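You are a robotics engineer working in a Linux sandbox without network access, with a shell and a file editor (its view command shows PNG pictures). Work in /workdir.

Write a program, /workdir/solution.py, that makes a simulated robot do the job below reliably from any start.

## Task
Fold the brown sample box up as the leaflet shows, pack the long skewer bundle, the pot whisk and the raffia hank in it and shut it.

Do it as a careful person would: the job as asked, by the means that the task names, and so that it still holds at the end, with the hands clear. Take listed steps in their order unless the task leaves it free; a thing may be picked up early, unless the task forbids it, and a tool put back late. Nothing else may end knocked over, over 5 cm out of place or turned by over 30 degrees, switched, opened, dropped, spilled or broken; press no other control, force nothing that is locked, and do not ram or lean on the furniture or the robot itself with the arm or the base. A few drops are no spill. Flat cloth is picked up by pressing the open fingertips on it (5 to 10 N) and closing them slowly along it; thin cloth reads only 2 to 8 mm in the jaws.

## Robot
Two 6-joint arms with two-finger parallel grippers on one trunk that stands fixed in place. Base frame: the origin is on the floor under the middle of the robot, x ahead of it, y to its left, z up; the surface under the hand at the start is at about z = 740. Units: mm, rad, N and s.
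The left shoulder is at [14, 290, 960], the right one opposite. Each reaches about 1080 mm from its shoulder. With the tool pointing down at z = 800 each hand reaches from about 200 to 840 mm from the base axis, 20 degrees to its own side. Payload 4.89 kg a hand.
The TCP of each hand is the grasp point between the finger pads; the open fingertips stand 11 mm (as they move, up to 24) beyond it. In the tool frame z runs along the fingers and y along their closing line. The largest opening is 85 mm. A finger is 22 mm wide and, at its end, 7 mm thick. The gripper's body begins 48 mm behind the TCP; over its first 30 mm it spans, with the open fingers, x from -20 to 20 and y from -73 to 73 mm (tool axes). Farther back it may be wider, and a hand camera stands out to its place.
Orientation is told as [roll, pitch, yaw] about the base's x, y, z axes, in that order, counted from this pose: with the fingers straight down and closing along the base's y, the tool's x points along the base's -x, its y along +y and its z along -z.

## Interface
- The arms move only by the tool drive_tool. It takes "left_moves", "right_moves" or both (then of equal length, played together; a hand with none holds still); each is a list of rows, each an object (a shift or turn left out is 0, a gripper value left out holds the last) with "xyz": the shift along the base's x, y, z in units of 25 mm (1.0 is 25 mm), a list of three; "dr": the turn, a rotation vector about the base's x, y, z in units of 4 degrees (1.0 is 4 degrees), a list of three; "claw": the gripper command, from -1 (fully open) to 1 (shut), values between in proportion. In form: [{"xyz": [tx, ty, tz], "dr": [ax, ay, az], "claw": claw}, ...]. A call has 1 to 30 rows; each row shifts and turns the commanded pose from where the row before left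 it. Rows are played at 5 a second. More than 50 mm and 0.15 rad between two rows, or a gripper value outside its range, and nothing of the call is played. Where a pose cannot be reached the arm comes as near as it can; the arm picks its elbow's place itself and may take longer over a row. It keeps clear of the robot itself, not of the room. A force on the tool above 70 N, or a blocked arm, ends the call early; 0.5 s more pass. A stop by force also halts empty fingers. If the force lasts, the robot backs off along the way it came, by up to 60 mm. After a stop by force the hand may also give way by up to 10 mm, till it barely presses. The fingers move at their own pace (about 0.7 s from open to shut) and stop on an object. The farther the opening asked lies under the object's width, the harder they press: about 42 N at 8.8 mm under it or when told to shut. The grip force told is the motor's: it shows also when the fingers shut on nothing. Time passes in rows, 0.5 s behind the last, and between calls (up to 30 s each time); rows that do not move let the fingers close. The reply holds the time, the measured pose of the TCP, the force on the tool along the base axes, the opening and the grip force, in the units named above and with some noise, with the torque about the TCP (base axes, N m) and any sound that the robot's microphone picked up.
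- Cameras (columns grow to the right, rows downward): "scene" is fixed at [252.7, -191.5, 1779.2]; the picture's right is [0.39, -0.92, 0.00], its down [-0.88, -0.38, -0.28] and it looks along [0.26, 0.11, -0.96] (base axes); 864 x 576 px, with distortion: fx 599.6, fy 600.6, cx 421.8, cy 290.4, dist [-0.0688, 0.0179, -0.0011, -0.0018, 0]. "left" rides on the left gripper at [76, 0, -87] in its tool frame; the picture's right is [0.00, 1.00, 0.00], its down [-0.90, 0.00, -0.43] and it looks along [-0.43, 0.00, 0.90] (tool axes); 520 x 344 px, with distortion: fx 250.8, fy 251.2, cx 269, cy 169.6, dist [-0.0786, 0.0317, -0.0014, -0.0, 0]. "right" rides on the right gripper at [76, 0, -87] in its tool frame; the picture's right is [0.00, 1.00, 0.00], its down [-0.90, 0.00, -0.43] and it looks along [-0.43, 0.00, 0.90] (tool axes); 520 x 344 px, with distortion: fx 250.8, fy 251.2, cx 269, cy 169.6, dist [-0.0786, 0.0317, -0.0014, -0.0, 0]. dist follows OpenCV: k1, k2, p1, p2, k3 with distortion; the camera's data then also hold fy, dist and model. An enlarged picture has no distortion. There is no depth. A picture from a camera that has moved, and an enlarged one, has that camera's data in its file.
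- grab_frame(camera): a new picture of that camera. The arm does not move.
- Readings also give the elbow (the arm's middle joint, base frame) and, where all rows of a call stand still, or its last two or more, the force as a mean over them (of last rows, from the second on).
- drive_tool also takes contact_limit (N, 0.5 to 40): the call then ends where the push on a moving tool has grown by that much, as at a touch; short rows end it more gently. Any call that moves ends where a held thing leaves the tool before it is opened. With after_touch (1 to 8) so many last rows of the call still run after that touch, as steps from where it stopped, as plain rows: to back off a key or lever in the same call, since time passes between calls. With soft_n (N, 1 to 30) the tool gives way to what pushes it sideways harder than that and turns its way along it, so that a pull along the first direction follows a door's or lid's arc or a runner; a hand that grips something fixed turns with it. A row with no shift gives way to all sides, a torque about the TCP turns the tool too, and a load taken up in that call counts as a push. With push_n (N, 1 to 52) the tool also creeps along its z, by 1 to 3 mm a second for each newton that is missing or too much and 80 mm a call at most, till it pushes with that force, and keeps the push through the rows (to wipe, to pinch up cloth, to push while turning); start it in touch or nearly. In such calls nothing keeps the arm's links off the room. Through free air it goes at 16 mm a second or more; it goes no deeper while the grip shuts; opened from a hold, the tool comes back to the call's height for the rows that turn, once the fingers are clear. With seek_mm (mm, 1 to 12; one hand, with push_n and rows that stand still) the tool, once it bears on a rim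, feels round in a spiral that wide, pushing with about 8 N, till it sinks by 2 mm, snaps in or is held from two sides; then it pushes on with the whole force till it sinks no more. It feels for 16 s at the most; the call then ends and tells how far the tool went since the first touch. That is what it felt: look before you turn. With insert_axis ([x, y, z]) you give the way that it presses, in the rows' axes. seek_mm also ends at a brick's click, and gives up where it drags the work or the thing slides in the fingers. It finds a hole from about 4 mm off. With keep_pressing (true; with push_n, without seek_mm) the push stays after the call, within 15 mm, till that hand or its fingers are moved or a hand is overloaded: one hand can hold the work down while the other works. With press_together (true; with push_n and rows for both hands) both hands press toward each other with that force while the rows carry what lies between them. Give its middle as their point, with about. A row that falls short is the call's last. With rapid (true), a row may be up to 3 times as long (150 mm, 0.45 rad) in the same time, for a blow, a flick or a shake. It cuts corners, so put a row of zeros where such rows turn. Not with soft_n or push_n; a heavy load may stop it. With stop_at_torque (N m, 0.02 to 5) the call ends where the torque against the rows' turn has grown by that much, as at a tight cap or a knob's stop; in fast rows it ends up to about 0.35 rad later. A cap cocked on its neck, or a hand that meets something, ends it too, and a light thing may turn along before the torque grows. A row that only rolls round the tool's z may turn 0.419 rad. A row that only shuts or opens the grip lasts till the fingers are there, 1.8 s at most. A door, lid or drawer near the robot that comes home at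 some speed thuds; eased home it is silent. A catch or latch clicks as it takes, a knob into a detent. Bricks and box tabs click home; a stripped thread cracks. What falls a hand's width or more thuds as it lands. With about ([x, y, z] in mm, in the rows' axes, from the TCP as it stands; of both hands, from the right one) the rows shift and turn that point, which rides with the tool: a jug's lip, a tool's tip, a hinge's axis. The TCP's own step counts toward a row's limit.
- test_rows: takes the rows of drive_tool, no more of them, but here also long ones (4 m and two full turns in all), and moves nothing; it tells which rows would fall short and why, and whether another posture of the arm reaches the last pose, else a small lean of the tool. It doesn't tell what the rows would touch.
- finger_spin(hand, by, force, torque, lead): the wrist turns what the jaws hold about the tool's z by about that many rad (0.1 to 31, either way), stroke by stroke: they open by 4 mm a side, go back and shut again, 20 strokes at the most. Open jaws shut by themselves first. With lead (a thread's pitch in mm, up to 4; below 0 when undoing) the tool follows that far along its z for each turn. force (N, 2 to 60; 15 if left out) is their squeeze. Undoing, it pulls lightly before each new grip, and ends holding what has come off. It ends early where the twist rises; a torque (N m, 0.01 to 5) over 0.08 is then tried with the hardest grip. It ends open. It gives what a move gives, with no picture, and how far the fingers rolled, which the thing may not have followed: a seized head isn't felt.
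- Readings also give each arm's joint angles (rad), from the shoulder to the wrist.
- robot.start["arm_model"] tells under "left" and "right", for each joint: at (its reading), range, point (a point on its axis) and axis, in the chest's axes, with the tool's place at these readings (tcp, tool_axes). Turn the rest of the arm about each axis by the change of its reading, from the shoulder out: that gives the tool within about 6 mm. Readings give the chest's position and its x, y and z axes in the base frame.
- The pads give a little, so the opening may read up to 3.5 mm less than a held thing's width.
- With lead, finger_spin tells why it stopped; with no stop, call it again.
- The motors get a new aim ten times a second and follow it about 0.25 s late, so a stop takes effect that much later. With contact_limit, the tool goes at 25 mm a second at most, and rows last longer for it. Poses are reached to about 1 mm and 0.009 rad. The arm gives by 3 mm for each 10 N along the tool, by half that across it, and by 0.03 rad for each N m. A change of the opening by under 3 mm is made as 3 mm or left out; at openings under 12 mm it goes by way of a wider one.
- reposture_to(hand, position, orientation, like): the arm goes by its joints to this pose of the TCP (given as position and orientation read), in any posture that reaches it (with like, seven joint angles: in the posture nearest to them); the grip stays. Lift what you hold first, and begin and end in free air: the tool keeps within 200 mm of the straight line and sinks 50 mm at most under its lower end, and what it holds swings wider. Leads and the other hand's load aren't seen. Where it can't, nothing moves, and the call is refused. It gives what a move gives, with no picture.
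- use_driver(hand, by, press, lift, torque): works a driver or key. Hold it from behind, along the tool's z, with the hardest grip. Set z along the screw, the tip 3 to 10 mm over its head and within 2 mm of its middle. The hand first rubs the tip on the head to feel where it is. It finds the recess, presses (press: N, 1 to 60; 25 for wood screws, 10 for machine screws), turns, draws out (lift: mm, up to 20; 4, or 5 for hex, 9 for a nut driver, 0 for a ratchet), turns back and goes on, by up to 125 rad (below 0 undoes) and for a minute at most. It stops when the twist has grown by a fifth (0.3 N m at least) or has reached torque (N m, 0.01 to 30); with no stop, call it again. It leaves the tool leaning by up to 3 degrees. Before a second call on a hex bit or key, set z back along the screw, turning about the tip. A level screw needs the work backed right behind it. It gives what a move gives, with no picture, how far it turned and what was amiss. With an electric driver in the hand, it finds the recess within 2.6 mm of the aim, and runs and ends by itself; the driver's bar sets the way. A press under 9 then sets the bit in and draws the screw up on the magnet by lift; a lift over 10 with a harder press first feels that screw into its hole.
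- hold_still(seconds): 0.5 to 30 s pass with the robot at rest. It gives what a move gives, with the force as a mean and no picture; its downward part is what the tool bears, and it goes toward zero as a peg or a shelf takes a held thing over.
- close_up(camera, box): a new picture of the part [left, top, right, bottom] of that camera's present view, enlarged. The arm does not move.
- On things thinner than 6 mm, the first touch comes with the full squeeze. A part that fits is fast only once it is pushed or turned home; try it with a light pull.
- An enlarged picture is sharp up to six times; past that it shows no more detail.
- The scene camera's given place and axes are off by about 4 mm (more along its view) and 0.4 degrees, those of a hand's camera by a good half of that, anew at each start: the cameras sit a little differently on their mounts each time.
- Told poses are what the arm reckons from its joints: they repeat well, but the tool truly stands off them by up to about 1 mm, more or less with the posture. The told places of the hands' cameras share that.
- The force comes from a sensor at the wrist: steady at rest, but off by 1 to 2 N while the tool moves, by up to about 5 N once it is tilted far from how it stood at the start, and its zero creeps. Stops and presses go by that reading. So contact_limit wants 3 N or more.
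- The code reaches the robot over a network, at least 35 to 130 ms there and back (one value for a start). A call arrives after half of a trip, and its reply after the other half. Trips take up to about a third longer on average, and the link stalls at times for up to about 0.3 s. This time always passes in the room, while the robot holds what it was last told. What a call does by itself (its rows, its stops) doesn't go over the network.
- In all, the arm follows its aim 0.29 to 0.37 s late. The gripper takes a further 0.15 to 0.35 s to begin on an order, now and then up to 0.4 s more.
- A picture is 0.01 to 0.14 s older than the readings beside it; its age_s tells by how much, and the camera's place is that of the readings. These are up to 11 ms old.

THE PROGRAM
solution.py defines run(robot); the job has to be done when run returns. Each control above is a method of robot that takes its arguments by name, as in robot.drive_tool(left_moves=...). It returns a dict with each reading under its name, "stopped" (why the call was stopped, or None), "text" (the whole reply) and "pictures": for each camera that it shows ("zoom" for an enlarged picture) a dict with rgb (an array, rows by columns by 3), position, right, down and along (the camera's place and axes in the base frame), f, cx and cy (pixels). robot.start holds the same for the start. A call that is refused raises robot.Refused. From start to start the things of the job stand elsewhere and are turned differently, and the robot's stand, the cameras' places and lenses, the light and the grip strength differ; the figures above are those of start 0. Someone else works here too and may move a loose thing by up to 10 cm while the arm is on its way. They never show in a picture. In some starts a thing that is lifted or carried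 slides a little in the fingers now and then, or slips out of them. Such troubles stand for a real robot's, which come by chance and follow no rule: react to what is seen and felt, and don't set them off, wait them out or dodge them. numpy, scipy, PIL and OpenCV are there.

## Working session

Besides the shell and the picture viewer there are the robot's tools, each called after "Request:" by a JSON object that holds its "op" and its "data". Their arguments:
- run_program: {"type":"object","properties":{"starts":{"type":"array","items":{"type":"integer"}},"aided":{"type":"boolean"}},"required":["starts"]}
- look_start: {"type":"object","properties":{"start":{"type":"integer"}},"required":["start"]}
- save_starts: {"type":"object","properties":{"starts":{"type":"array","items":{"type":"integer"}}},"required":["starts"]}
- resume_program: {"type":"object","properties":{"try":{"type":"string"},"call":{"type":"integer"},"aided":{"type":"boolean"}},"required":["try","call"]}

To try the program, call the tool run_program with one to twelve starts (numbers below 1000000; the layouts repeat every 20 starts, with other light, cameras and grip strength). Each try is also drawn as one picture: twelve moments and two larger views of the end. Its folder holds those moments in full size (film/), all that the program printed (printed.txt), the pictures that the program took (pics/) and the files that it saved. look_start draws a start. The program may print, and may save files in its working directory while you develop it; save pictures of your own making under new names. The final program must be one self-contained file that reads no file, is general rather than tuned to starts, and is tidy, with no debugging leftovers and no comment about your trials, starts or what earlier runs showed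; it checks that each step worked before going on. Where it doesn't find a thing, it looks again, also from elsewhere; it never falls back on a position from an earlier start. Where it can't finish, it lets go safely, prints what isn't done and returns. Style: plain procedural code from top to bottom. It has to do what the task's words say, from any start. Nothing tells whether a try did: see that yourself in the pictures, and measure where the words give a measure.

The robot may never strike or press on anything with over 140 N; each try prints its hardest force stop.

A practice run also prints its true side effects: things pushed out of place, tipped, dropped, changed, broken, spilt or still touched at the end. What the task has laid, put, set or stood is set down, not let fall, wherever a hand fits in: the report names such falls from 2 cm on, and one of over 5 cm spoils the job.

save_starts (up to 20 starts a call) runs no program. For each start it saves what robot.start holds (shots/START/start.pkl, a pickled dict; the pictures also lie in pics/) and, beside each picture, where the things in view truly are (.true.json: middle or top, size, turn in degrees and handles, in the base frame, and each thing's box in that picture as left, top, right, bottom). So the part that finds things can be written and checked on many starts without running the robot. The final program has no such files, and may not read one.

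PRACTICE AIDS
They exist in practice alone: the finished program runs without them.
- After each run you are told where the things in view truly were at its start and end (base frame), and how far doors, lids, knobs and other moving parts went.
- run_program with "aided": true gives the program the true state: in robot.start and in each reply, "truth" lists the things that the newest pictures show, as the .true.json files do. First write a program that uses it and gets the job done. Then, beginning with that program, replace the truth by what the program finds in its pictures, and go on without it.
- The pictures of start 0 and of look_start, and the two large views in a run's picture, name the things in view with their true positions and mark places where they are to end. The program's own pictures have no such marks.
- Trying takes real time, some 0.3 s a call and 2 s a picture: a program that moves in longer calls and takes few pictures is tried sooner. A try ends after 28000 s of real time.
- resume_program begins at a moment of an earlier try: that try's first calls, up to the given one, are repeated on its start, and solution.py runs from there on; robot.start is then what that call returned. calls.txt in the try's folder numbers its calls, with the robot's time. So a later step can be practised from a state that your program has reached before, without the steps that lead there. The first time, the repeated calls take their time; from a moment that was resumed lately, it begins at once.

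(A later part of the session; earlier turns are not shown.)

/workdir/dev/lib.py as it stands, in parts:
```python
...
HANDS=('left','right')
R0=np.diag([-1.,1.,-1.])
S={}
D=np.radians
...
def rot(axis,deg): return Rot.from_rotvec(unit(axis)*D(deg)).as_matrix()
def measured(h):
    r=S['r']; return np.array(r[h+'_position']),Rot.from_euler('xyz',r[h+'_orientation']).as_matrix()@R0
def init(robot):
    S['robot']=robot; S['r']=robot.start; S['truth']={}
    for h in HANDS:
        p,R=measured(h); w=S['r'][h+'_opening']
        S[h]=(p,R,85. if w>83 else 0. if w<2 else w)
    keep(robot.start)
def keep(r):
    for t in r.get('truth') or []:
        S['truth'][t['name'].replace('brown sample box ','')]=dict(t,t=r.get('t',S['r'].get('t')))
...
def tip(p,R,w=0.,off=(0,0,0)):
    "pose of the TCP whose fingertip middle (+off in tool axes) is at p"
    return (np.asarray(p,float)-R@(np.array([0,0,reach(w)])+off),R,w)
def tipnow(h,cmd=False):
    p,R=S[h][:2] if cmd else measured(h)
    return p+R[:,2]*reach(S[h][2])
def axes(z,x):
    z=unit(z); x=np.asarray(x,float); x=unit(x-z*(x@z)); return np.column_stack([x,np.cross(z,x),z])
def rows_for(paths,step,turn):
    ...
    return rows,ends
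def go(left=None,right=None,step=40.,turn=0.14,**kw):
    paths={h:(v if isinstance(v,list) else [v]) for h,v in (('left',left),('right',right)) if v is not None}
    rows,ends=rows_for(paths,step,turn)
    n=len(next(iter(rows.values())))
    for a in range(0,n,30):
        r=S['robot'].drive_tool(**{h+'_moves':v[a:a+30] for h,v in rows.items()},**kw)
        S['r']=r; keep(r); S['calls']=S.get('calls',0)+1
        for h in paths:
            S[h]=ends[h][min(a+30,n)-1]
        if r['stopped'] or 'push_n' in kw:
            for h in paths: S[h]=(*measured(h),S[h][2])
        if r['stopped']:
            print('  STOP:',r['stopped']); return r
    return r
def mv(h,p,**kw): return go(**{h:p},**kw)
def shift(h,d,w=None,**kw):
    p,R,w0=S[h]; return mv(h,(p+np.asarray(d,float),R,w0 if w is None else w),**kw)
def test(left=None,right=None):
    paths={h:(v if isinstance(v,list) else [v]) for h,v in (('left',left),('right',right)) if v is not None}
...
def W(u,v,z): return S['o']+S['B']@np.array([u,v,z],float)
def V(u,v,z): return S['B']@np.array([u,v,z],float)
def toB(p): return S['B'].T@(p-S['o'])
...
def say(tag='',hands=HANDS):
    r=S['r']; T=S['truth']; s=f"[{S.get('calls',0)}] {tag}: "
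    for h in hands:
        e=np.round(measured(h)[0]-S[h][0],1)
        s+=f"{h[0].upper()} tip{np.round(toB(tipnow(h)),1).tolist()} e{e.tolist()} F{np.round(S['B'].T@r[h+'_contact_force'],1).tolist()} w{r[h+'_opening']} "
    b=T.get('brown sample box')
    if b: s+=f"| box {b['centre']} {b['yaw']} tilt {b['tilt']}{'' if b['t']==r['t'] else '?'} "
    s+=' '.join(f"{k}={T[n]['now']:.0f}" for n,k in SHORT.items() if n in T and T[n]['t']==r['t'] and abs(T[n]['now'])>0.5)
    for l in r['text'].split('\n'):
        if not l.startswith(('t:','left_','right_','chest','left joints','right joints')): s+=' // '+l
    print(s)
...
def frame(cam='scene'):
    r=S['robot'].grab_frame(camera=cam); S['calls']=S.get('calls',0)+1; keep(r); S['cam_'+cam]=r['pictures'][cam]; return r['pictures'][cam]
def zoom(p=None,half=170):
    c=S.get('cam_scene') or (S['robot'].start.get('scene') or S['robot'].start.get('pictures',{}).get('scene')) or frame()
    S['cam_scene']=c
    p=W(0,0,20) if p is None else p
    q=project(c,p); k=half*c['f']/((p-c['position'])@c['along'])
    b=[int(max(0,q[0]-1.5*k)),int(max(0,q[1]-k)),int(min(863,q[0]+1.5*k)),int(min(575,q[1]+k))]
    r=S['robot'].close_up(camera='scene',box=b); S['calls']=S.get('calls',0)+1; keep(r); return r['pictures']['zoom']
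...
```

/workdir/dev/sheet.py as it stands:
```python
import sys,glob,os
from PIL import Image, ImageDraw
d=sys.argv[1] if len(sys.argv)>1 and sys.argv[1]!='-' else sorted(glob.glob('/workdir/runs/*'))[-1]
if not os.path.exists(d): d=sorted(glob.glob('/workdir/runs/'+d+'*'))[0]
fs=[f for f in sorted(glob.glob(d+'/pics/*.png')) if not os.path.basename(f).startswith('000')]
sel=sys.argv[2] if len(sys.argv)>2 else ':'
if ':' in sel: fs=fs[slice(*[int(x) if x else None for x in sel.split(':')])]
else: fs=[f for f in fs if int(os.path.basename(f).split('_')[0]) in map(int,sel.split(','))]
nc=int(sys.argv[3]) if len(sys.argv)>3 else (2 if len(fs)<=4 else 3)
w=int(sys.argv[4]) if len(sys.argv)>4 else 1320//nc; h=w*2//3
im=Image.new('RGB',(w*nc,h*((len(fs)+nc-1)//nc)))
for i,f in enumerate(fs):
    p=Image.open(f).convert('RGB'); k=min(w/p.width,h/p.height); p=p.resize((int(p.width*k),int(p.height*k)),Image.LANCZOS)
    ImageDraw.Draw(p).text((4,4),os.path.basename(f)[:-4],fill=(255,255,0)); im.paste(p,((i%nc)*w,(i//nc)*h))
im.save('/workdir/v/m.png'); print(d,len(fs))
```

Request:
{"op": "resume_program", "data": {"try": "003_start0", "call": 15, "aided": true}}

```text
start 0: the program ran to its end; ended at 115 s after 30 calls; force stops 0; side effects: sample box is still touched; picture: runs/008_start0/film.png
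truly, at the start (base frame, mm): brown sample box middle [534.0, 143.0, 741.0], turned 2.0 degrees; long skewer bundle middle [497.0, -311.0, 755.0], turned 41.0 degrees; brown sample box inside top [534.0, 145.0, 743.0], turned 2.0 degrees; pot whisk middle [459.0, -265.0, 753.0], turned 41.0 degrees; raffia hank middle [419.0, -220.0, 753.0], turned 41.0 degrees; napkin middle [795.0, -300.0, 767.0], its own corners [[794.0, -337.0, 740.0], [844.0, -298.0, 741.0], [762.0, -174.0, 749.0], [694.0, -282.0, 740.0]], 22% lying open; brown sample box front wall middle [537.0, 55.0, 741.0], turned to -0.0 degrees (shut 90.0, open 0.0); brown sample box wall top middle [538.0, 33.0, 741.0], turned to -0.0 degrees (shut 90.0, open 0.0); brown sample box inner wall middle [538.0, 11.0, 741.0], turned to 0.0 degrees (shut 90.0, open 0.0); brown sample box right side middle [664.0, 148.0, 741.0], turned to 0.0 degrees (shut 90.0, open 0.0); brown sample box right front ear middle [667.0, 59.0, 741.0], turned to 0.0 degrees (shut 90.0, open 0.0); brown sample box back wall middle [531.0, 232.0, 741.0], turned to -0.0 degrees (shut 90.0, open 0.0); brown sample box left side middle [403.0, 139.0, 741.0], turned to 0.0 degrees (shut 90.0, open 0.0); brown sample box left front ear middle [407.0, 50.0, 741.0], turned to 0.0 degrees (shut 90.0, open 0.0); goods tray middle [458.0, -266.0, 746.0], turned 41.0 degrees; brown sample box right back ear middle [661.0, 235.0, 741.0], turned to 0.0 degrees (shut 90.0, open 0.0)
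truly, at the end (base frame, mm): brown sample box middle [538.0, 144.0, 741.0], turned 2.0 degrees; long skewer bundle middle [497.0, -311.0, 755.0], turned 41.0 degrees; brown sample box inside top [538.0, 146.0, 743.0], turned 2.0 degrees; pot whisk middle [459.0, -265.0, 753.0], turned 41.0 degrees; raffia hank middle [419.0, -220.0, 753.0], turned 41.0 degrees; brown sample box left side middle [422.0, 139.0, 760.0], turned to 75.9 degrees (shut 90.0, open 0.0); brown sample box back wall middle [534.0, 232.0, 742.0], turned to 0.0 degrees (shut 90.0, open 0.0); brown sample box left back ear middle [417.0, 226.0, 759.0], turned to -4.0 degrees (shut 90.0, open 0.0); brown sample box left front ear middle [424.0, 50.0, 759.0], turned to -4.1 degrees (shut 90.0, open 0.0); brown sample box lid middle [531.0, 315.0, 742.0], turned to -0.0 degrees (shut 90.0, open 0.0); brown sample box front wall middle [542.0, 56.0, 742.0], turned to 0.0 degrees (shut 90.0, open 0.0); brown sample box right side middle [669.0, 149.0, 742.0], turned to 0.0 degrees (shut 90.0, open 0.0); brown sample box right back ear middle [664.0, 237.0, 742.0], turned to 0.1 degrees (shut 90.0, open 0.0); brown sample box wall top middle [543.0, 33.0, 742.0], turned to -0.0 degrees (shut 90.0, open 0.0); brown sample box inner wall middle [544.0, 12.0, 742.0], turned to -0.0 degrees (shut 90.0, open 0.0); brown sample box right lid wing middle [652.0, 323.0, 742.0], turned to -0.0 degrees (shut 90.0, open 0.0)
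truly, parts that move: brown sample box front wall turns from 90 (shut) to 0 (open) degrees: -0 at the start, -0 to -0 on the way, 0 at the end; brown sample box wall top turns from 90 (shut) to 0 (open) degrees: -0 at the start, -0 to -0 on the way, -0 at the end; brown sample box inner wall turns from 90 (shut) to 0 (open) degrees: 0 at the start, 0 to 0 on the way, -0 at the end; brown sample box right side turns from 90 (shut) to 0 (open) degrees: 0 at the start, 0 to 0 on the way, 0 at the end; brown sample box right front ear turns from 90 (shut) to 0 (open) degrees: 0 at the start, 0 to 0 on the way, 0 at the end; brown sample box back wall turns from 90 (shut) to 0 (open) degrees: -0 at the start, -0 to -0 on the way, 0 at the end; brown sample box left side turns from 90 (shut) to 0 (open) degrees: 0 at the start, 0 to 141.8 on the way, 75.9 at the end; brown sample box left front ear turns from 90 (shut) to 0 (open) degrees: 0 at the start, -14 to 0 on the way, -4.1 at the end
push [-114.1    0.2    3. ] [-14.4  -1.    0.8] LS 0.1 537.0 0.0
 a6 [-113.9    0.3    6. ] [-14.   -1.4  -0.7] LS 4.5 537.0 0.0
 a12 [-113.6    0.2    8.5] [-13.6  -1.4  -1.1] LS 8.7 538.0 0.0
 a20 [-112.4    0.1   12.5] [-12.6  -1.1  -2.1] LS 14.8 538.0 0.0
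 a30 [-109.9    0.3   18.6] [-11.6  -1.2  -0.3] LS 24.4 538.0 0.0
 a40 [-106.4    0.4   24.6] [-11.4  -3.3   1.5] LS 34.9 538.0 0.0
 a50 [-102.6    0.3   29.2] [-10.9  -1.    3.4] LS 44.1 538.0 0.0
 free [-129.9    0.1   21.6] [-0.1  0.2  0. ] LS 17.9 538.0 0.0
fold60 [-138.2    1.    23.3] [-7.7  0.3  3.6] LS 58.8 538.0 0.0
 free [-159.8    0.7    8.4] [ 0.5  0.3 -0.2] LS 27.5 538.0 0.0
fold90 [-124.5    0.9   26.3] [-3.8  0.3  1.4] LS 81.6 538.0 0.0
 free [-160.6    0.9    8.4] [ 0.8  0.2 -0.6] LS 40.1 538.0 0.0
fold110 [-115.9    1.1   26.1] [-5.3  0.1  1.7] LS 97.5 538.0 0.0
 free [-160.1    0.4    8.4] [ 0.3  0.3 -0.2] LS 48.3 538.0 0.0
fold130 [-107.5    1.    23.4] [-4.1 -0.3  3.3] LS 117.6 538.0 0.0
 free [-160.2    1.     8.2] [ 0.6 -0.2 -0.2] LS 59.1 538.0 0.0
fold150 [-102.     0.9   18.7] [-3.7  0.3  6.9] LS 135.1 538.0 -1.6
 free [-159.9    0.8    8.1] [ 0.3  0.3 -0.4] LS 69.8 538.0 -1.3
fold165 [-100.3    1.3   16.3] [-7.1 -1.3 15.2] LS 141.8 538.0 -14.0
 free [-159.8    0.8    8.4] [ 0.3 -0.  -0.1] LS 75.9 538.0 -4.1
later [-159.6    0.7    8.3] [ 0.3  0.1 -0.2] LS 75.9 538.0 -4.1
later [-159.6    0.7    8.3] [ 0.1  0.1 -0.2] LS 75.9 538.0 -4.1
```

```bash
cd /workdir
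cat > dev/steps.py <<'EOF'
UP=np.array([0,0,1.])
T=3.0
def box():
    Tr=S['truth']; b=Tr['brown sample box']; a=D(b['yaw'])
    piv={'front wall':(0,-69),'back wall':(0,69),'left side':(-111.5,0),'right side':(111.5,0)}
    A=[(0,0)];P=[b['centre'][:2]]
    for n,q in piv.items():
        if n in Tr and Tr[n]['t']==b['t']: A.append(q);P.append(Tr[n]['pivot'][:2])
    A=np.array(A,float);P=np.array(P,float)
    if len(A)>2:
        a0=A-A.mean(0);p0=P-P.mean(0); a=(a+math.atan2((a0[:,0]*p0[:,1]-a0[:,1]*p0[:,0]).sum(),(a0*p0).sum()))/2
    S['B']=rot(UP,np.degrees(a)); S['o']=np.r_[P.mean(0)-S['B'][:2,:2]@A.mean(0),740.]
def orient(cam,lean=(0,0)):
    "camera side and lean of the tool's top (degrees), both in the box's axes"
    R=axes(-UP,V(cam[0],cam[1],0)); l=V(lean[0],lean[1],0); n=np.linalg.norm(l)
    return rot(np.cross(UP,l),n)@R if n>1e-6 else R
def yaw_of(R):
    z=R[:,2]; ax=np.cross(z,-UP); n=np.linalg.norm(ax)
    F=rot(ax,np.degrees(math.atan2(n,-z[2])))@R if n>1e-6 else R
    return math.degrees(math.atan2(-F[1,0],-F[0,0]))
def route(h,goal,height=90):
    "over the box at a safe height"
    p,R,w=S[h]; q,Q,w2=goal; z=740+height+24
    a=np.r_[p[:2],max(p[2],z)]; b=np.r_[q[:2],max(q[2],z)]
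    path=[(a,R,w)]
    if abs(yaw_of(R)-yaw_of(Q))>120: path.append(((a+b)/2,rot(UP,(yaw_of(R)+yaw_of(Q))/2)@R0,w2))
    else: path.append(((a+b)/2,Rot.from_rotvec(Rot.from_matrix(Q@R.T).as_rotvec()/2).as_matrix()@R,w2))
    return path+[(b,Q,w2)]
def lowest(R,w,p):
    "pose whose fingertips' lowest corner is at p's height, the tips' middle over p"
    drop=10.5*abs(R[2,0])+(w/2+6)*abs(R[2,1])
    return tip(p+UP*drop,R,w)
def press(h,u,v,R,w=60,force=32,z=T):
    g=lowest(R,w,W(u,v,z+6))
    mv(h,route(h,g)+[g]); mv(h,lowest(R,w,W(u,v,z-force*0.37)),step=5)
def unpress(h):
    shift(h,UP*18,step=6)
def aside(h,y=170):
    p=W(0,0,150)+[-30,y*(1 if h=='left' else -1)*1.6,0]
    return route(h,tip(p,S[h][1],S[h][2]))
def fold_flat(h,c,d,L,top,cam,dep=10,w=50,tilt=4,r=None,log=False,back=None):
    "c: crease point (u,v); d: inward direction"
    d=np.array(d,float); R=orient(cam,-d*tilt); dw=V(*d,0); r=r or 0.72*L
    side=-np.sign(R[:,1]@dw)
    def P(s,z): return tip(W(*c,0)+dw*s+UP*z,R,w,(0,side*w/2,0))
    def edge(a,push): return P(-L*math.cos(D(a))-1.5*math.sin(D(a))+push,1.2+L*math.sin(D(a))-1.5*math.cos(D(a)))
    def face(a,push=0): return P(-r*math.cos(D(a))-(1.5-push)*math.sin(D(a)),1.5+r*math.sin(D(a))-(1.5-push)*math.cos(D(a)))
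    g=P(-L-5,8); mv(h,route(h,g)+[g])
    mv(h,[P(-L-4,-0.3),edge(0,dep)],step=3)
    if log: say('push',[h])
    mv(h,[edge(a,dep*k) for a,k in ((10,1),(20,.9),(30,.7),(40,.55),(50,.45))],step=3)
    say('lifted',[h])
    arc=list(np.linspace(90,top,int((top-90)/15)+2))
    mv(h,[face(a,3) for a in arc],step=6); say('folded',[h])
    back=back or 50
    mv(h,[face(a) for a in arc[::-1]]+[face(70),face(back),P(-L*math.cos(D(back))-6,L+15)],step=12); say('free',[h])
def fold_ear(h,su,sv,cam,wall=74,zt=13,pinch=9):
    "the inner finger sweeps the ear round, then the jaws pinch it to the wall"
    R=orient(cam); side=np.sign(R[:,1]@V(-su,0,0))
    u0=111.5+24/math.tan(D(wall))
    def P(i,b,w=70,z=zt): return tip(W(su*(u0-i),sv*(65.8-b),z),R,w,(0,side*w/2,0))
    g=P(-24,-30); mv(h,route(h,g)+[g])
    mv(h,[P(-8,-32),P(10,-30),P(24,-18),P(30,0)],step=8); say('ear90',[h])
    mv(h,[P(28,14),P(20,24,50)],step=8); say('ear130',[h])
    mv(h,[P(12,26,24),P(6+pinch/2,26,pinch)],step=3); shift(h,(0,0,0)); say('pinched',[h])
    mv(h,[P(14,26,30),P(14,26,30,55)],step=10); say('free',[h])
EOF
cat > solution.py <<'EOF'
exec(open('/workdir/dev/lib.py').read()); exec(open('/workdir/dev/steps.py').read())
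def run(robot):
    init(robot); box()
    mv('left',aside('left')); frame(); box()
    RH=orient((0,1),(0,28))
    for su in (-1,1):
        box(); press('left',-su*35,8,RH); say('held',['left'])
        fold_flat('right',(su*111.5,0),(-su,0),38.3,138,(0,-1),log=True)
        mv('right',aside('right',120)); unpress('left')
    zoom()
    box(); press('left',0,30,RH)
    for su in (-1,1):
        box(); fold_ear('right',su,-1,(0,-1))
    mv('right',aside('right')); say('ears'); zoom()
EOF
```

```text
(no output)
```

Request:
{"op": "run_program", "data": {"starts": [0], "aided": true}}

```text
start 0: the program ran to its end; ended at 80 s after 37 calls; force stops 0; side effects: sample box is still touched; picture: runs/009_start0/film.png
truly, at the start (base frame, mm): brown sample box middle [534.0, 143.0, 741.0], turned 2.0 degrees; long skewer bundle middle [497.0, -311.0, 755.0], turned 41.0 degrees; brown sample box inside top [534.0, 145.0, 743.0], turned 2.0 degrees; pot whisk middle [459.0, -265.0, 753.0], turned 41.0 degrees; raffia hank middle [419.0, -220.0, 753.0], turned 41.0 degrees; napkin middle [795.0, -300.0, 767.0], its own corners [[794.0, -337.0, 740.0], [844.0, -298.0, 741.0], [762.0, -174.0, 749.0], [694.0, -282.0, 740.0]], 22% lying open; brown sample box front wall middle [537.0, 55.0, 741.0], turned to -0.0 degrees (shut 90.0, open 0.0); brown sample box wall top middle [538.0, 33.0, 741.0], turned to -0.0 degrees (shut 90.0, open 0.0); brown sample box inner wall middle [538.0, 11.0, 741.0], turned to 0.0 degrees (shut 90.0, open 0.0); brown sample box right side middle [664.0, 148.0, 741.0], turned to 0.0 degrees (shut 90.0, open 0.0); brown sample box right front ear middle [667.0, 59.0, 741.0], turned to 0.0 degrees (shut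 90.0, open 0.0); brown sample box back wall middle [531.0, 232.0, 741.0], turned to -0.0 degrees (shut 90.0, open 0.0); brown sample box left side middle [403.0, 139.0, 741.0], turned to 0.0 degrees (shut 90.0, open 0.0); brown sample box left front ear middle [407.0, 50.0, 741.0], turned to 0.0 degrees (shut 90.0, open 0.0); goods tray middle [458.0, -266.0, 746.0], turned 41.0 degrees; brown sample box right back ear middle [661.0, 235.0, 741.0], turned to 0.0 degrees (shut 90.0, open 0.0)
truly, at the end (base frame, mm): brown sample box middle [536.0, 144.0, 741.0], turned 2.0 degrees; long skewer bundle middle [497.0, -311.0, 755.0], turned 41.0 degrees; brown sample box inside top [536.0, 146.0, 743.0], turned 2.0 degrees; pot whisk middle [459.0, -265.0, 753.0], turned 41.0 degrees; raffia hank middle [419.0, -220.0, 753.0], turned 41.0 degrees; brown sample box back wall middle [533.0, 232.0, 741.0], turned to 0.0 degrees (shut 90.0, open 0.0); brown sample box front wall middle [539.0, 56.0, 742.0], turned to 0.0 degrees (shut 90.0, open 0.0); brown sample box lid middle [531.0, 315.0, 741.0], turned to -0.0 degrees (shut 90.0, open 0.0); brown sample box right side middle [666.0, 148.0, 745.0], turned to 9.8 degrees (shut 90.0, open 0.0); brown sample box right back ear middle [663.0, 235.0, 745.0], turned to 0.0 degrees (shut 90.0, open 0.0); brown sample box left side middle [405.0, 140.0, 742.0], turned to 0.1 degrees (shut 90.0, open 0.0); brown sample box left back ear middle [403.0, 227.0, 742.0], turned to 0.0 degrees (shut 90.0, open 0.0); brown sample box wall top middle [540.0, 33.0, 742.0], turned to -0.0 degrees (shut 90.0, open 0.0); brown sample box inner wall middle [540.0, 11.0, 742.0], turned to -0.0 degrees (shut 90.0, open 0.0); brown sample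 box right lid wing middle [651.0, 322.0, 742.0], turned to 0.0 degrees (shut 90.0, open 0.0); brown sample box right front ear middle [669.0, 59.0, 745.0], turned to 0.0 degrees (shut 90.0, open 0.0)
truly, parts that move: brown sample box front wall turns from 90 (shut) to 0 (open) degrees: -0 at the start, -0 to -0 on the way, 0 at the end; brown sample box wall top turns from 90 (shut) to 0 (open) degrees: -0 at the start, -0 to -0 on the way, -0 at the end; brown sample box inner wall turns from 90 (shut) to 0 (open) degrees: 0 at the start, 0 to 0 on the way, -0 at the end; brown sample box right side turns from 90 (shut) to 0 (open) degrees: 0 at the start, 0 to 9.8 on the way, 9.8 at the end; brown sample box right front ear turns from 90 (shut) to 0 (open) degrees: 0 at the start, 0 to 0 on the way, 0 at the end; brown sample box back wall turns from 90 (shut) to 0 (open) degrees: -0 at the start, -0 to -0 on the way, 0 at the end; brown sample box left side turns from 90 (shut) to 0 (open) degrees: 0 at the start, 0 to 0.1 on the way, 0.1 at the end; brown sample box left front ear turns from 90 (shut) to 0 (open) degrees: 0 at the start, 0 to 0 on the way, 0 at the end
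-119.8, 0.7, 1.5] e[-4.7, 0.5, 0.1] F[-11.1, -1.2, 3.2] w51.6 | box [537.0, 144.0, 741.0] 2.0 tilt 0 
[7] lifted: R tip[-108.7, 1.0, 31.9] e[-1.0, 0.9, 0.5] F[-0.2, 0.0, -0.4] w50.0 | box [537.0, 144.0, 741.0] 2.0 tilt 0 
[8] folded: R tip[-65.7, 0.1, 20.8] e[-0.7, 0.0, 0.2] F[0.3, 0.2, 0.0] w50.0 | box [537.0, 144.0, 741.0] 2.0 tilt 0 
[9] free: R tip[-117.8, 0.2, 54.9] e[-0.7, 0.1, -0.2] F[0.2, 0.2, -0.5] w50.0 | box [537.0, 144.0, 741.0] 2.0 tilt 0 
  STOP: stopped in row 3 (left hand): the held thing left the tool; the commanded pose is now the measured one
[13] held: L tip[-34.6, 8.1, 6.5] e[0.5, 0.2, 10.3] F[-3.1, -1.6, 29.8] w62.8 | box [536.0, 144.0, 741.0] 2.0 tilt 0 
[15] push: R tip[122.6, 0.9, 4.1] e[7.1, 1.1, 2.7] F[18.7, 1.2, -0.3] w52.4 | box [536.0, 144.0, 741.0] 2.0 tilt 0 RS=5
[16] lifted: R tip[107.4, 1.6, 31.6] e[-0.6, 1.5, 0.2] F[0.3, -0.3, -0.7] w50.0 | box [535.0, 144.0, 741.0] 2.0 tilt 0 RS=10
[17] folded: R tip[65.2, 1.7, 20.6] e[0.0, 1.6, -0.0] F[0.6, -0.1, 0.0] w50.0 | box [536.0, 144.0, 741.0] 2.0 tilt 0 RS=10
[18] free: R tip[117.0, 1.5, 55.1] e[-0.4, 1.5, 0.0] F[0.2, -0.2, -0.9] w50.0 | box [536.0, 144.0, 741.0] 2.0 tilt 0 RS=10
  STOP: stopped in row 3 (left hand): the held thing left the tool; the commanded pose is now the measured one
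[25] ear90: R tip[-124.0, -64.2, 12.8] e[-0.8, 1.6, -0.2] F[0.3, -0.4, -0.4] w70.0 | box [536.0, 144.0, 741.0] 2.0 tilt 0 RS=10
[26] ear130: R tip[-124.0, -40.3, 12.2] e[-0.9, 1.4, -0.8] F[-0.1, -0.1, -0.8] w50.0 | box [536.0, 144.0, 741.0] 2.0 tilt 0 RS=10
[28] pinched: R tip[-113.3, -38.0, 12.5] e[-1.2, 1.8, -0.5] F[-0.1, 0.2, -0.3] w9.2 | box [536.0, 144.0, 741.0] 2.0 tilt 0 RS=10
[29] free: R tip[-120.1, -38.2, 54.5] e[-1.0, 1.6, -0.5] F[0.1, 0.5, -0.4] w30.0 | box [536.0, 144.0, 741.0] 2.0 tilt 0 RS=10
[31] ear90: R tip[122.9, -64.3, 13.0] e[-0.6, 1.5, 0.0] F[0.0, 0.0, -0.4] w70.8 | box [536.0, 144.0, 741.0] 2.0 tilt 0 RS=10
[32] ear130: R tip[122.3, -40.3, 12.9] e[-1.2, 1.5, -0.1] F[0.1, -0.2, -0.3] w49.6 | box [536.0, 144.0, 741.0] 2.0 tilt 0 RS=10
[34] pinched: R tip[111.7, -38.0, 12.7] e[-0.8, 1.8, -0.3] F[0.3, -0.1, -0.4] w8.8 | box [536.0, 144.0, 741.0] 2.0 tilt 0 RS=10
[35] free: R tip[118.9, -38.6, 54.6] e[-0.6, 1.2, -0.4] F[-0.1, 0.3, -0.6] w29.6 | box [536.0, 144.0, 741.0] 2.0 tilt 0 RS=10
[36] ears: L tip[1.3, 30.3, 6.5] e[1.4, 0.4, 10.4] F[-0.4, 0.1, 28.8] w62.8 R tip[-40.1, -269.6, 149.9] e[-1.4, 1.1, -0.1] F[0.1, 0.1, -0.7] w29.6 | box [536.0, 144.0, 741.0] 2.0 tilt 0 RS=10
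```

```bash
cd /workdir; d=$(ls -d runs/* | tail -1); head -n 14 $d/printed.txt; python3 dev/sheet.py - -2: 2
```

```text
[4] held: L tip[36.2, 6.4, 6.4] e[1.3, -1.5, 10.3] F[-0.9, -3.7, 29.2] w62.4 | box [534.0, 143.0, 741.0] 2.0 tilt 0 
[6] push: R tip[-119.8, 0.7, 1.5] e[-4.7, 0.5, 0.1] F[-11.1, -1.2, 3.2] w51.6 | box [537.0, 144.0, 741.0] 2.0 tilt 0 
[7] lifted: R tip[-108.7, 1.0, 31.9] e[-1.0, 0.9, 0.5] F[-0.2, 0.0, -0.4] w50.0 | box [537.0, 144.0, 741.0] 2.0 tilt 0 
[8] folded: R tip[-65.7, 0.1, 20.8] e[-0.7, 0.0, 0.2] F[0.3, 0.2, 0.0] w50.0 | box [537.0, 144.0, 741.0] 2.0 tilt 0 
[9] free: R tip[-117.8, 0.2, 54.9] e[-0.7, 0.1, -0.2] F[0.2, 0.2, -0.5] w50.0 | box [537.0, 144.0, 741.0] 2.0 tilt 0 
  STOP: stopped in row 3 (left hand): the held thing left the tool; the commanded pose is now the measured one
[13] held: L tip[-34.6, 8.1, 6.5] e[0.5, 0.2, 10.3] F[-3.1, -1.6, 29.8] w62.8 | box [536.0, 144.0, 741.0] 2.0 tilt 0 
[15] push: R tip[122.6, 0.9, 4.1] e[7.1, 1.1, 2.7] F[18.7, 1.2, -0.3] w52.4 | box [536.0, 144.0, 741.0] 2.0 tilt 0 RS=5
[16] lifted: R tip[107.4, 1.6, 31.6] e[-0.6, 1.5, 0.2] F[0.3, -0.3, -0.7] w50.0 | box [535.0, 144.0, 741.0] 2.0 tilt 0 RS=10
[17] folded: R tip[65.2, 1.7, 20.6] e[0.0, 1.6, -0.0] F[0.6, -0.1, 0.0] w50.0 | box [536.0, 144.0, 741.0] 2.0 tilt 0 RS=10
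[18] free: R tip[117.0, 1.5, 55.1] e[-0.4, 1.5, 0.0] F[0.2, -0.2, -0.9] w50.0 | box [536.0, 144.0, 741.0] 2.0 tilt 0 RS=10
  STOP: stopped in row 3 (left hand): the held thing left the tool; the commanded pose is now the measured one
[25] ear90: R tip[-124.0, -64.2, 12.8] e[-0.8, 1.6, -0.2] F[0.3, -0.4, -0.4] w70.0 | box [536.0, 144.0, 741.0] 2.0 tilt 0 RS=10
[26] ear130: R tip[-124.0, -40.3, 12.2] e[-0.9, 1.4, -0.8] F[-0.1, -0.1, -0.8] w50.0 | box [536.0, 144.0, 741.0] 2.0 tilt 0 RS=10
/workdir/runs/009_start0 2
```

View /workdir/v/m.png

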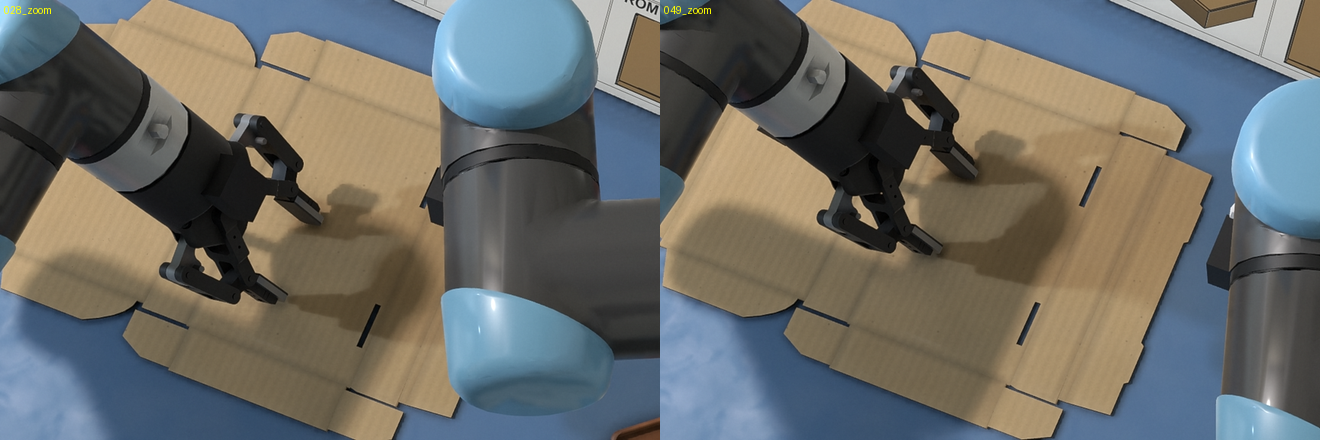

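```bash
cd /workdir; python3 - <<'EOF'
s=open('dev/lib.py').read()
old=s[s.index("def go("):s.index("def mv(")]
new='''def go(left=None,right=None,step=40.,turn=0.14,**kw):
    paths={h:(v if isinstance(v,list) else [v]) for h,v in (('left',left),('right',right)) if v is not None}
    rows,ends=rows_for(paths,step,turn)
    n=len(next(iter(rows.values())))
    for a in range(0,n,30):
        r=S['robot'].drive_tool(**{h+'_moves':v[a:a+30] for h,v in rows.items()},**kw)
        S['r']=r; keep(r); S['calls']=S.get('calls',0)+1
        for h in paths:
            S[h]=ends[h][min(a+30,n)-1]
        if r['stopped']:
            for h in HANDS: S[h]=(*measured(h),S[h][2])
            if 'as much as was asked' not in r['stopped']: print('  STOP:',r['stopped'][:110])
            if 'left the tool' in r['stopped']:
                k=a+int(r['stopped'].split('row ')[1].split()[0])-1
                return go(**{h:e[k:] for h,e in ends.items()},step=step*1.01,turn=turn*1.01,**kw)
            return r
    return r
'''
s=s.replace(old,new)
s=s.replace("""s+=f"{h[0].upper()} tip{np.round(toB(tipnow(h)),1).tolist()} e{e.tolist()} F{np.round(S['B'].T@r[h+'_contact_force'],1).tolist()} w{r[h+'_opening']} \"""",
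"""f=lambda v,n=1:','.join(f'{x:.{n}f}' for x in v)
        s+=f"{h[0].upper()}({f(toB(tipnow(h)))}) F({f(S['B'].T@r[h+'_contact_force'])}) w{r[h+'_opening']:.0f} "+(f"e({f(e,0)}) " if np.abs(e).max()>3 else '')""")
s=s.replace("""s+=f"| box {b['centre']} {b['yaw']} tilt {b['tilt']}{'' if b['t']==r['t'] else '?'} \"""","""s+=f"|{b['centre'][0]:.0f},{b['centre'][1]:.0f},{b['yaw']:.0f}{'' if b['t']==r['t'] else '?'}{' tilt%d'%b['tilt'] if b['tilt'] else ''} \"""")
s=s.replace("'left joints','right joints'","'left joints','right joints','stopped in'")
open('dev/lib.py','w').write(s)
EOF
cat > solution.py <<'EOF'
exec(open('/workdir/dev/lib.py').read()); exec(open('/workdir/dev/steps.py').read())
def run(robot):
    init(robot); box()
    RH=orient((0,1),(0,28)); h='right'; L=38.3
    for su,tilt,w,dep in ((-1,4,70,13),(1,4,70,13)):
        box(); press('left',-su*35,8,RH,85); say('held',['left'])
        c=(su*111.5,0); d=np.array([-su,0.]); R=orient((0,-1),-d*tilt); dw=V(*d,0); side=-np.sign(R[:,1]@dw)
        def P(s,z): return tip(W(*c,0)+dw*s+UP*z,R,w,(0,side*w/2,0))
        def edge(a,push): return P(-L*math.cos(D(a))+push,-0.3+L*math.sin(D(a))-a/30)
        g=P(-L-5,8); mv(h,route(h,g)+[g])
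        mv(h,[P(-L-4,-0.3)],step=3); say('down',[h])
        mv(h,edge(0,dep),step=3); say('push')
        for a in (7,14,21,30,45):
            mv(h,edge(a,dep),step=3); say('a%d'%a,[h])
        mv(h,[edge(40,5),edge(35,-5)],step=3); say('free',[h])
        mv('right',aside('right',120)); unpress('left')
EOF
```

```text
(no output)
```

Request:
{"op": "resume_program", "data": {"try": "009_start0", "call": 2, "aided": true}}

```text
start 0: the program ran to its end; ended at 52 s after 27 calls; force stops 0; side effects: none; picture: runs/010_start0/film.png
truly, at the start (base frame, mm): brown sample box middle [534.0, 143.0, 741.0], turned 2.0 degrees; long skewer bundle middle [497.0, -311.0, 755.0], turned 41.0 degrees; brown sample box inside top [534.0, 145.0, 743.0], turned 2.0 degrees; pot whisk middle [459.0, -265.0, 753.0], turned 41.0 degrees; raffia hank middle [419.0, -220.0, 753.0], turned 41.0 degrees; napkin middle [795.0, -300.0, 767.0], its own corners [[794.0, -337.0, 740.0], [844.0, -298.0, 741.0], [762.0, -174.0, 749.0], [694.0, -282.0, 740.0]], 22% lying open; brown sample box front wall middle [537.0, 55.0, 741.0], turned to -0.0 degrees (shut 90.0, open 0.0); brown sample box wall top middle [538.0, 33.0, 741.0], turned to -0.0 degrees (shut 90.0, open 0.0); brown sample box inner wall middle [538.0, 11.0, 741.0], turned to 0.0 degrees (shut 90.0, open 0.0); brown sample box right side middle [664.0, 148.0, 741.0], turned to 0.0 degrees (shut 90.0, open 0.0); brown sample box right front ear middle [667.0, 59.0, 741.0], turned to 0.0 degrees (shut 90.0, open 0.0); brown sample box back wall middle [531.0, 232.0, 741.0], turned to -0.0 degrees (shut 90.0, open 0.0); brown sample box left side middle [403.0, 139.0, 741.0], turned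 to 0.0 degrees (shut 90.0, open 0.0); brown sample box left front ear middle [407.0, 50.0, 741.0], turned to 0.0 degrees (shut 90.0, open 0.0); goods tray middle [458.0, -266.0, 746.0], turned 41.0 degrees; brown sample box right back ear middle [661.0, 235.0, 741.0], turned to 0.0 degrees (shut 90.0, open 0.0)
truly, at the end (base frame, mm): brown sample box middle [537.0, 144.0, 742.0], turned 2.0 degrees; long skewer bundle middle [497.0, -311.0, 755.0], turned 41.0 degrees; brown sample box inside top [537.0, 146.0, 743.0], turned 2.0 degrees; pot whisk middle [459.0, -265.0, 753.0], turned 41.0 degrees; raffia hank middle [419.0, -220.0, 753.0], turned 41.0 degrees; brown sample box back wall middle [534.0, 232.0, 742.0], turned to 0.0 degrees (shut 90.0, open 0.0); brown sample box left side middle [407.0, 140.0, 747.0], turned to 17.2 degrees (shut 90.0, open 0.0); brown sample box front wall middle [539.0, 56.0, 742.0], turned to 0.1 degrees (shut 90.0, open 0.0); brown sample box left back ear middle [405.0, 228.0, 747.0], turned to 0.1 degrees (shut 90.0, open 0.0); brown sample box wall top middle [540.0, 33.0, 742.0], turned to -0.0 degrees (shut 90.0, open 0.0); brown sample box left front ear middle [410.0, 51.0, 747.0], turned to 0.0 degrees (shut 90.0, open 0.0); brown sample box inner wall middle [541.0, 11.0, 742.0], turned to -0.0 degrees (shut 90.0, open 0.0); brown sample box lid middle [532.0, 315.0, 742.0], turned to -0.0 degrees (shut 90.0, open 0.0); brown sample box right side middle [666.0, 148.0, 749.0], turned to 23.9 degrees (shut 90.0, open 0.0); brown sample box right back ear middle [663.0, 235.0, 749.0], turned to 0.1 degrees (shut 90.0, open 0.0); brown sample box left lid wing middle [411.0, 314.0, 742.0], turned to 0.0 degrees (shut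 90.0, open 0.0)
truly, parts that move: brown sample box front wall turns from 90 (shut) to 0 (open) degrees: -0 at the start, -0 to 0.1 on the way, 0.1 at the end; brown sample box wall top turns from 90 (shut) to 0 (open) degrees: -0 at the start, -0 to -0 on the way, -0 at the end; brown sample box inner wall turns from 90 (shut) to 0 (open) degrees: 0 at the start, 0 to 0 on the way, -0 at the end; brown sample box right side turns from 90 (shut) to 0 (open) degrees: 0 at the start, 0 to 53.6 on the way, 23.9 at the end; brown sample box right front ear turns from 90 (shut) to 0 (open) degrees: 0 at the start, 0 to 0 on the way, 0 at the end; brown sample box back wall turns from 90 (shut) to 0 (open) degrees: -0 at the start, -0 to -0 on the way, 0 at the end; brown sample box left side turns from 90 (shut) to 0 (open) degrees: 0 at the start, 0 to 42.4 on the way, 17.2 at the end; brown sample box left front ear turns from 90 (shut) to 0 (open) degrees: 0 at the start, 0 to 0 on the way, 0 at the end
[2] held: L(35.6,7.5,6.9) F(-3.3,-1.7,26.7) w86 e(1,-0,11) |534,143,2 
[4] down: R(-118.8,-0.4,3.0) F(1.0,-0.3,2.3) w69 |534,143,2 
[5] push: L(37.8,8.1,6.4) F(2.5,1.1,23.5) w86 e(3,0,10) R(-106.6,0.2,1.9) F(-12.8,-0.2,2.8) w71 e(-4,0,-0) |540,144,2 
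[6] a7: R(-105.6,-0.1,5.0) F(-10.4,-0.5,-0.7) w70 e(-4,-0,-2) |541,144,2 LS=4
[7] a14: R(-105.1,0.1,8.9) F(-10.3,0.0,-2.1) w70 e(-4,-0,-2) |541,144,2 LS=10
[8] a21: R(-103.9,-0.1,12.5) F(-11.5,1.1,-2.2) w70 e(-4,-0,-3) |541,144,2 LS=16
[9] a30: R(-101.5,-0.2,18.1) F(-10.8,0.9,-0.5) w70 e(-5,-0,-2) |542,144,2 LS=25
[10] a45: R(-95.0,-0.0,27.6) F(-10.0,-1.0,2.1) w71 e(-4,-0,-0) |542,144,2 LS=42
[11] free: R(-113.5,0.1,22.7) F(0.5,0.1,0.1) w69 |542,144,2 LS=17
  STOP: stopped in row 3 (left hand): the held thing left the tool; the commanded pose is now the measured one
[16] held: L(-35.0,8.1,7.0) F(-5.3,-1.9,31.3) w86 e(0,0,11) |540,144,2 LS=17
[18] down: R(118.6,0.2,2.8) F(-0.6,-0.4,1.6) w69 |540,144,2 LS=17
[19] push: L(-35.8,8.3,6.8) F(-8.0,-1.1,31.9) w86 e(-1,0,11) R(110.4,-0.9,4.6) F(22.4,1.1,0.2) w72 e(8,-1,2) |537,144,2 LS=17 RS=5
[20] a7: R(109.5,-1.2,9.6) F(21.1,1.0,0.4) w72 e(8,-1,3) |537,144,2 LS=17 RS=12
[21] a14: R(108.1,-1.0,14.2) F(19.0,-0.1,1.1) w72 e(7,-1,3) |536,144,2 LS=17 RS=20
[22] a21: R(106.2,-1.1,17.8) F(17.7,-0.7,2.3) w72 e(6,-1,3) |536,144,2 LS=17 RS=26
[23] a30: R(102.5,-0.9,24.9) F(13.9,-1.8,3.8) w71 e(5,-1,5) |536,144,2 LS=17 RS=38
[24] a45: R(95.3,-0.8,32.2) F(10.3,-1.3,5.5) w71 e(4,-1,4) |536,144,2 LS=17 RS=54
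[25] free: R(113.1,0.0,23.6) F(0.1,0.1,-0.2) w69 |536,144,2 LS=17 RS=24
```

```bash
cd /workdir; python3 - <<'EOF'
s=open('dev/steps.py').read()
old=s[s.index("def press("):s.index("def unpress(")]
s=s.replace(old,'''def force(h): return np.array(S['r'][h+'_contact_force'])
def press(h,u,v,R,w=85,f=42,z=T,against=(0,0)):
    g=lowest(R,w,W(u,v,z+6))
    mv(h,route(h,g)+[g]); f0=force(h)
    mv(h,lowest(R,w,W(u,v,z-f*0.36)),step=5)
    e=force(h)-f0-V(*against,0)
    shift(h,e*[0.4,0.4,0]+UP*(e[2]-f)*0.36,step=5)
''')
old=s[s.index("def fold_flat("):s.index("def fold_ear(")]
s=s.replace(old,'''def fold_flat(h,c,d,L,top,cam,dep=12,w=70,tilt=4,r=None,back=50,lift=45):
    "c: crease point (u,v); d: inward direction"
    d=np.array(d,float); R=orient(cam,-d*tilt); dw=V(*d,0); r=r or 0.75*L
    side=-np.sign(R[:,1]@dw)
    def P(s,z): return tip(W(*c,0)+dw*s+UP*z,R,w,(0,side*w/2,0))
    def edge(a,push,low=0): return P(-L*math.cos(D(a))+push,max(-0.3,-0.3+L*math.sin(D(a))-a/30-low))
    def face(a,push=0): return P(-r*math.cos(D(a))-(1.5-push)*math.sin(D(a)),1.5+r*math.sin(D(a))-(1.5-push)*math.cos(D(a)))
    g=P(-L-5,8); mv(h,route(h,g)+[g])
    mv(h,[P(-L-4,-0.3),edge(0,dep)],step=3); say('push',[h])
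    mv(h,[edge(a,dep) for a in np.linspace(0,lift,6)[1:]],step=3); say('lifted',[h])
    mv(h,[edge(lift-5,4),edge(lift-15,-4),edge(15,-6,7),edge(15,3,7)]+[edge(a,6,7) for a in (30,45,60,75)],step=5); say('75',[h])
    arc=list(np.linspace(90,top,int((top-90)/15)+2))
    mv(h,[face(a,3) for a in arc],step=6); say('folded',[h])
    mv(h,[face(a) for a in arc[::-1]]+[edge(back,-4,5),P(-L*math.cos(D(back))-6,L+15)],step=12); say('free',[h])
''')
open('dev/steps.py','w').write(s)
EOF
cat > solution.py <<'EOF'
exec(open('/workdir/dev/lib.py').read()); exec(open('/workdir/dev/steps.py').read())
def run(robot):
    init(robot); box()
    RH=orient((0,1),(0,28))
    for su in (-1,1):
        box(); press('left',-su*30,8,RH,against=(-su*4,0)); say('held',['left'])
        fold_flat('right',(su*111.5,0),(-su,0),38.3,138,(0,-1))
        mv('right',aside('right',120)); unpress('left')
    zoom()
    box(); press('left',0,30,RH)
    for su in (-1,1):
        box(); fold_ear('right',su,-1,(0,-1))
    mv('right',aside('right')); say('ears'); zoom()
EOF
```

```text
(no output)
```

Request:
{"op": "resume_program", "data": {"try": "009_start0", "call": 2, "aided": true}}

```text
start 0: the program ran to its end; ended at 96 s after 41 calls; force stops 0; side effects: sample box is still touched; picture: runs/011_start0/film.png
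truly, at the start (base frame, mm): brown sample box middle [534.0, 143.0, 741.0], turned 2.0 degrees; long skewer bundle middle [497.0, -311.0, 755.0], turned 41.0 degrees; brown sample box inside top [534.0, 145.0, 743.0], turned 2.0 degrees; pot whisk middle [459.0, -265.0, 753.0], turned 41.0 degrees; raffia hank middle [419.0, -220.0, 753.0], turned 41.0 degrees; napkin middle [795.0, -300.0, 767.0], its own corners [[794.0, -337.0, 740.0], [844.0, -298.0, 741.0], [762.0, -174.0, 749.0], [694.0, -282.0, 740.0]], 22% lying open; brown sample box front wall middle [537.0, 55.0, 741.0], turned to -0.0 degrees (shut 90.0, open 0.0); brown sample box wall top middle [538.0, 33.0, 741.0], turned to -0.0 degrees (shut 90.0, open 0.0); brown sample box inner wall middle [538.0, 11.0, 741.0], turned to 0.0 degrees (shut 90.0, open 0.0); brown sample box right side middle [664.0, 148.0, 741.0], turned to 0.0 degrees (shut 90.0, open 0.0); brown sample box right front ear middle [667.0, 59.0, 741.0], turned to 0.0 degrees (shut 90.0, open 0.0); brown sample box back wall middle [531.0, 232.0, 741.0], turned to -0.0 degrees (shut 90.0, open 0.0); brown sample box left side middle [403.0, 139.0, 741.0], turned to 0.0 degrees (shut 90.0, open 0.0); brown sample box left front ear middle [407.0, 50.0, 741.0], turned to 0.0 degrees (shut 90.0, open 0.0); goods tray middle [458.0, -266.0, 746.0], turned 41.0 degrees; brown sample box right back ear middle [661.0, 235.0, 741.0], turned to 0.0 degrees (shut 90.0, open 0.0)
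truly, at the end (base frame, mm): brown sample box middle [533.0, 143.0, 741.0], turned 2.0 degrees; long skewer bundle middle [497.0, -311.0, 755.0], turned 41.0 degrees; brown sample box inside top [533.0, 145.0, 743.0], turned 2.0 degrees; pot whisk middle [459.0, -265.0, 753.0], turned 41.0 degrees; raffia hank middle [419.0, -220.0, 753.0], turned 41.0 degrees; brown sample box back wall middle [530.0, 231.0, 741.0], turned to 0.0 degrees (shut 90.0, open 0.0); brown sample box front wall middle [536.0, 55.0, 742.0], turned to 0.1 degrees (shut 90.0, open 0.0); brown sample box right side middle [653.0, 147.0, 759.0], turned to 62.8 degrees (shut 90.0, open 0.0); brown sample box left side middle [412.0, 139.0, 758.0], turned to 61.4 degrees (shut 90.0, open 0.0); brown sample box left back ear middle [410.0, 227.0, 758.0], turned to 0.1 degrees (shut 90.0, open 0.0); brown sample box right back ear middle [651.0, 234.0, 758.0], turned to -0.6 degrees (shut 90.0, open 0.0); brown sample box lid middle [528.0, 314.0, 742.0], turned to -0.0 degrees (shut 90.0, open 0.0); brown sample box right front ear middle [634.0, 83.0, 769.0], turned to 95.7 degrees (shut 90.0, open 0.0); brown sample box left front ear middle [435.0, 77.0, 769.0], turned to 96.0 degrees (shut 90.0, open 0.0); brown sample box wall top middle [537.0, 32.0, 742.0], turned to -0.0 degrees (shut 90.0, open 0.0); brown sample box inner wall middle [537.0, 11.0, 742.0], turned to -0.0 degrees (shut 90.0, open 0.0)
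truly, parts that move: brown sample box front wall turns from 90 (shut) to 0 (open) degrees: -0 at the start, -0 to 0.1 on the way, 0.1 at the end; brown sample box wall top turns from 90 (shut) to 0 (open) degrees: -0 at the start, -0 to -0 on the way, -0 at the end; brown sample box inner wall turns from 90 (shut) to 0 (open) degrees: 0 at the start, 0 to 0 on the way, -0 at the end; brown sample box right side turns from 90 (shut) to 0 (open) degrees: 0 at the start, 0 to 134.4 on the way, 62.8 at the end; brown sample box right front ear turns from 90 (shut) to 0 (open) degrees: 0 at the start, -0.6 to 172 on the way, 95.7 at the end; brown sample box back wall turns from 90 (shut) to 0 (open) degrees: -0 at the start, -0 to -0 on the way, 0 at the end; brown sample box left side turns from 90 (shut) to 0 (open) degrees: 0 at the start, 0 to 132.7 on the way, 61.4 at the end; brown sample box left front ear turns from 90 (shut) to 0 (open) degrees: 0 at the start, 0 to 172 on the way, 96 at the end
[3] held: L(29.0,7.3,6.7) F(3.7,-1.9,40.9) w86 e(3,0,17) |534,143,2 
[5] push: R(-110.1,0.3,1.5) F(-18.6,-1.3,2.8) w72 e(-7,0,-1) |536,144,2 
[6] lifted: R(-96.6,0.2,29.8) F(-13.5,-1.4,7.6) w72 e(-5,0,2) |537,144,2 LS=48
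[7] 75: R(-82.2,0.9,29.9) F(-4.3,0.6,2.1) w70 |537,144,2 LS=76
[8] folded: R(-55.0,0.7,25.0) F(-3.6,-0.6,6.3) w71 |537,144,2 LS=133
[9] free: R(-106.9,0.4,55.3) F(0.2,-0.0,-0.7) w69 |537,144,2 LS=67
  STOP: stopped in row 3 (left hand): the held thing left the tool; the commanded pose is now the measured one
[15] held: L(-29.5,7.8,6.9) F(-1.5,0.6,41.5) w86 e(1,1,15) |534,144,2 LS=67
[17] push: R(110.8,-1.3,5.7) F(23.1,0.8,1.0) w73 e(8,-1,4) |533,143,2 LS=67 RS=7
[18] lifted: R(95.6,-1.1,32.3) F(10.7,-2.2,6.6) w72 e(4,-1,5) |533,143,2 LS=67 RS=55
[19] 75: R(79.9,-0.9,28.8) F(3.7,0.8,-1.3) w71 |533,143,2 LS=67 RS=83
[20] folded: R(55.3,-1.1,24.8) F(6.1,0.1,4.2) w72 |533,143,2 LS=67 RS=134
[21] free: R(105.9,-1.1,56.0) F(0.4,-0.0,-0.7) w70 |533,143,2 LS=67 RS=68 RFE=-1 RBE=-1
[29] ear90: R(-123.3,-66.7,12.8) F(0.5,-0.6,0.1) w70 |533,143,2 LS=74 RS=68 LFE=113 RFE=-1 RBE=-1
[30] ear130: R(-123.8,-42.5,13.1) F(0.5,-0.5,-0.7) w50 |533,143,2 LS=62 RS=68 LFE=155 RFE=-1 RBE=-1
[32] pinched: R(-110.1,-40.8,13.1) F(6.4,0.8,0.1) w9 |533,143,2 LS=87 RS=68 LFE=172 RFE=-1 RBE=-1
[33] free: R(-119.5,-40.8,54.6) F(0.0,0.1,-0.4) w30 |533,143,2 LS=61 RS=68 LFE=97 RFE=-1 RBE=-1
[35] ear90: R(123.4,-65.8,12.8) F(0.5,-0.7,0.1) w70 |533,143,2 LS=61 RS=75 LFE=96 RFE=114 RBE=-1
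[36] ear130: R(123.0,-42.3,12.8) F(0.0,0.0,-0.5) w50 |533,143,2 LS=61 RS=66 LFE=96 RFE=154 RBE=-1
[38] pinched: R(111.6,-39.8,13.1) F(-2.1,-0.1,0.2) w10 |533,143,2 LS=61 RS=85 LFE=96 RFE=172 RBE=-1
[39] free: R(118.6,-40.1,55.0) F(-0.2,0.2,-0.6) w30 |533,143,2 LS=61 RS=63 LFE=96 RFE=96 RBE=-1
[40] ears: L(-0.2,30.7,6.6) F(-0.2,1.2,42.2) w86 e(3,1,16) R(-38.9,-271.3,149.7) F(0.1,0.5,-0.5) w30 |533,143,2 LS=61 RS=63 LFE=96 RFE=96 RBE=-1
```

```bash
cd /workdir; python3 dev/sheet.py - -2: 2
```

```text
/workdir/runs/011_start0 2
```

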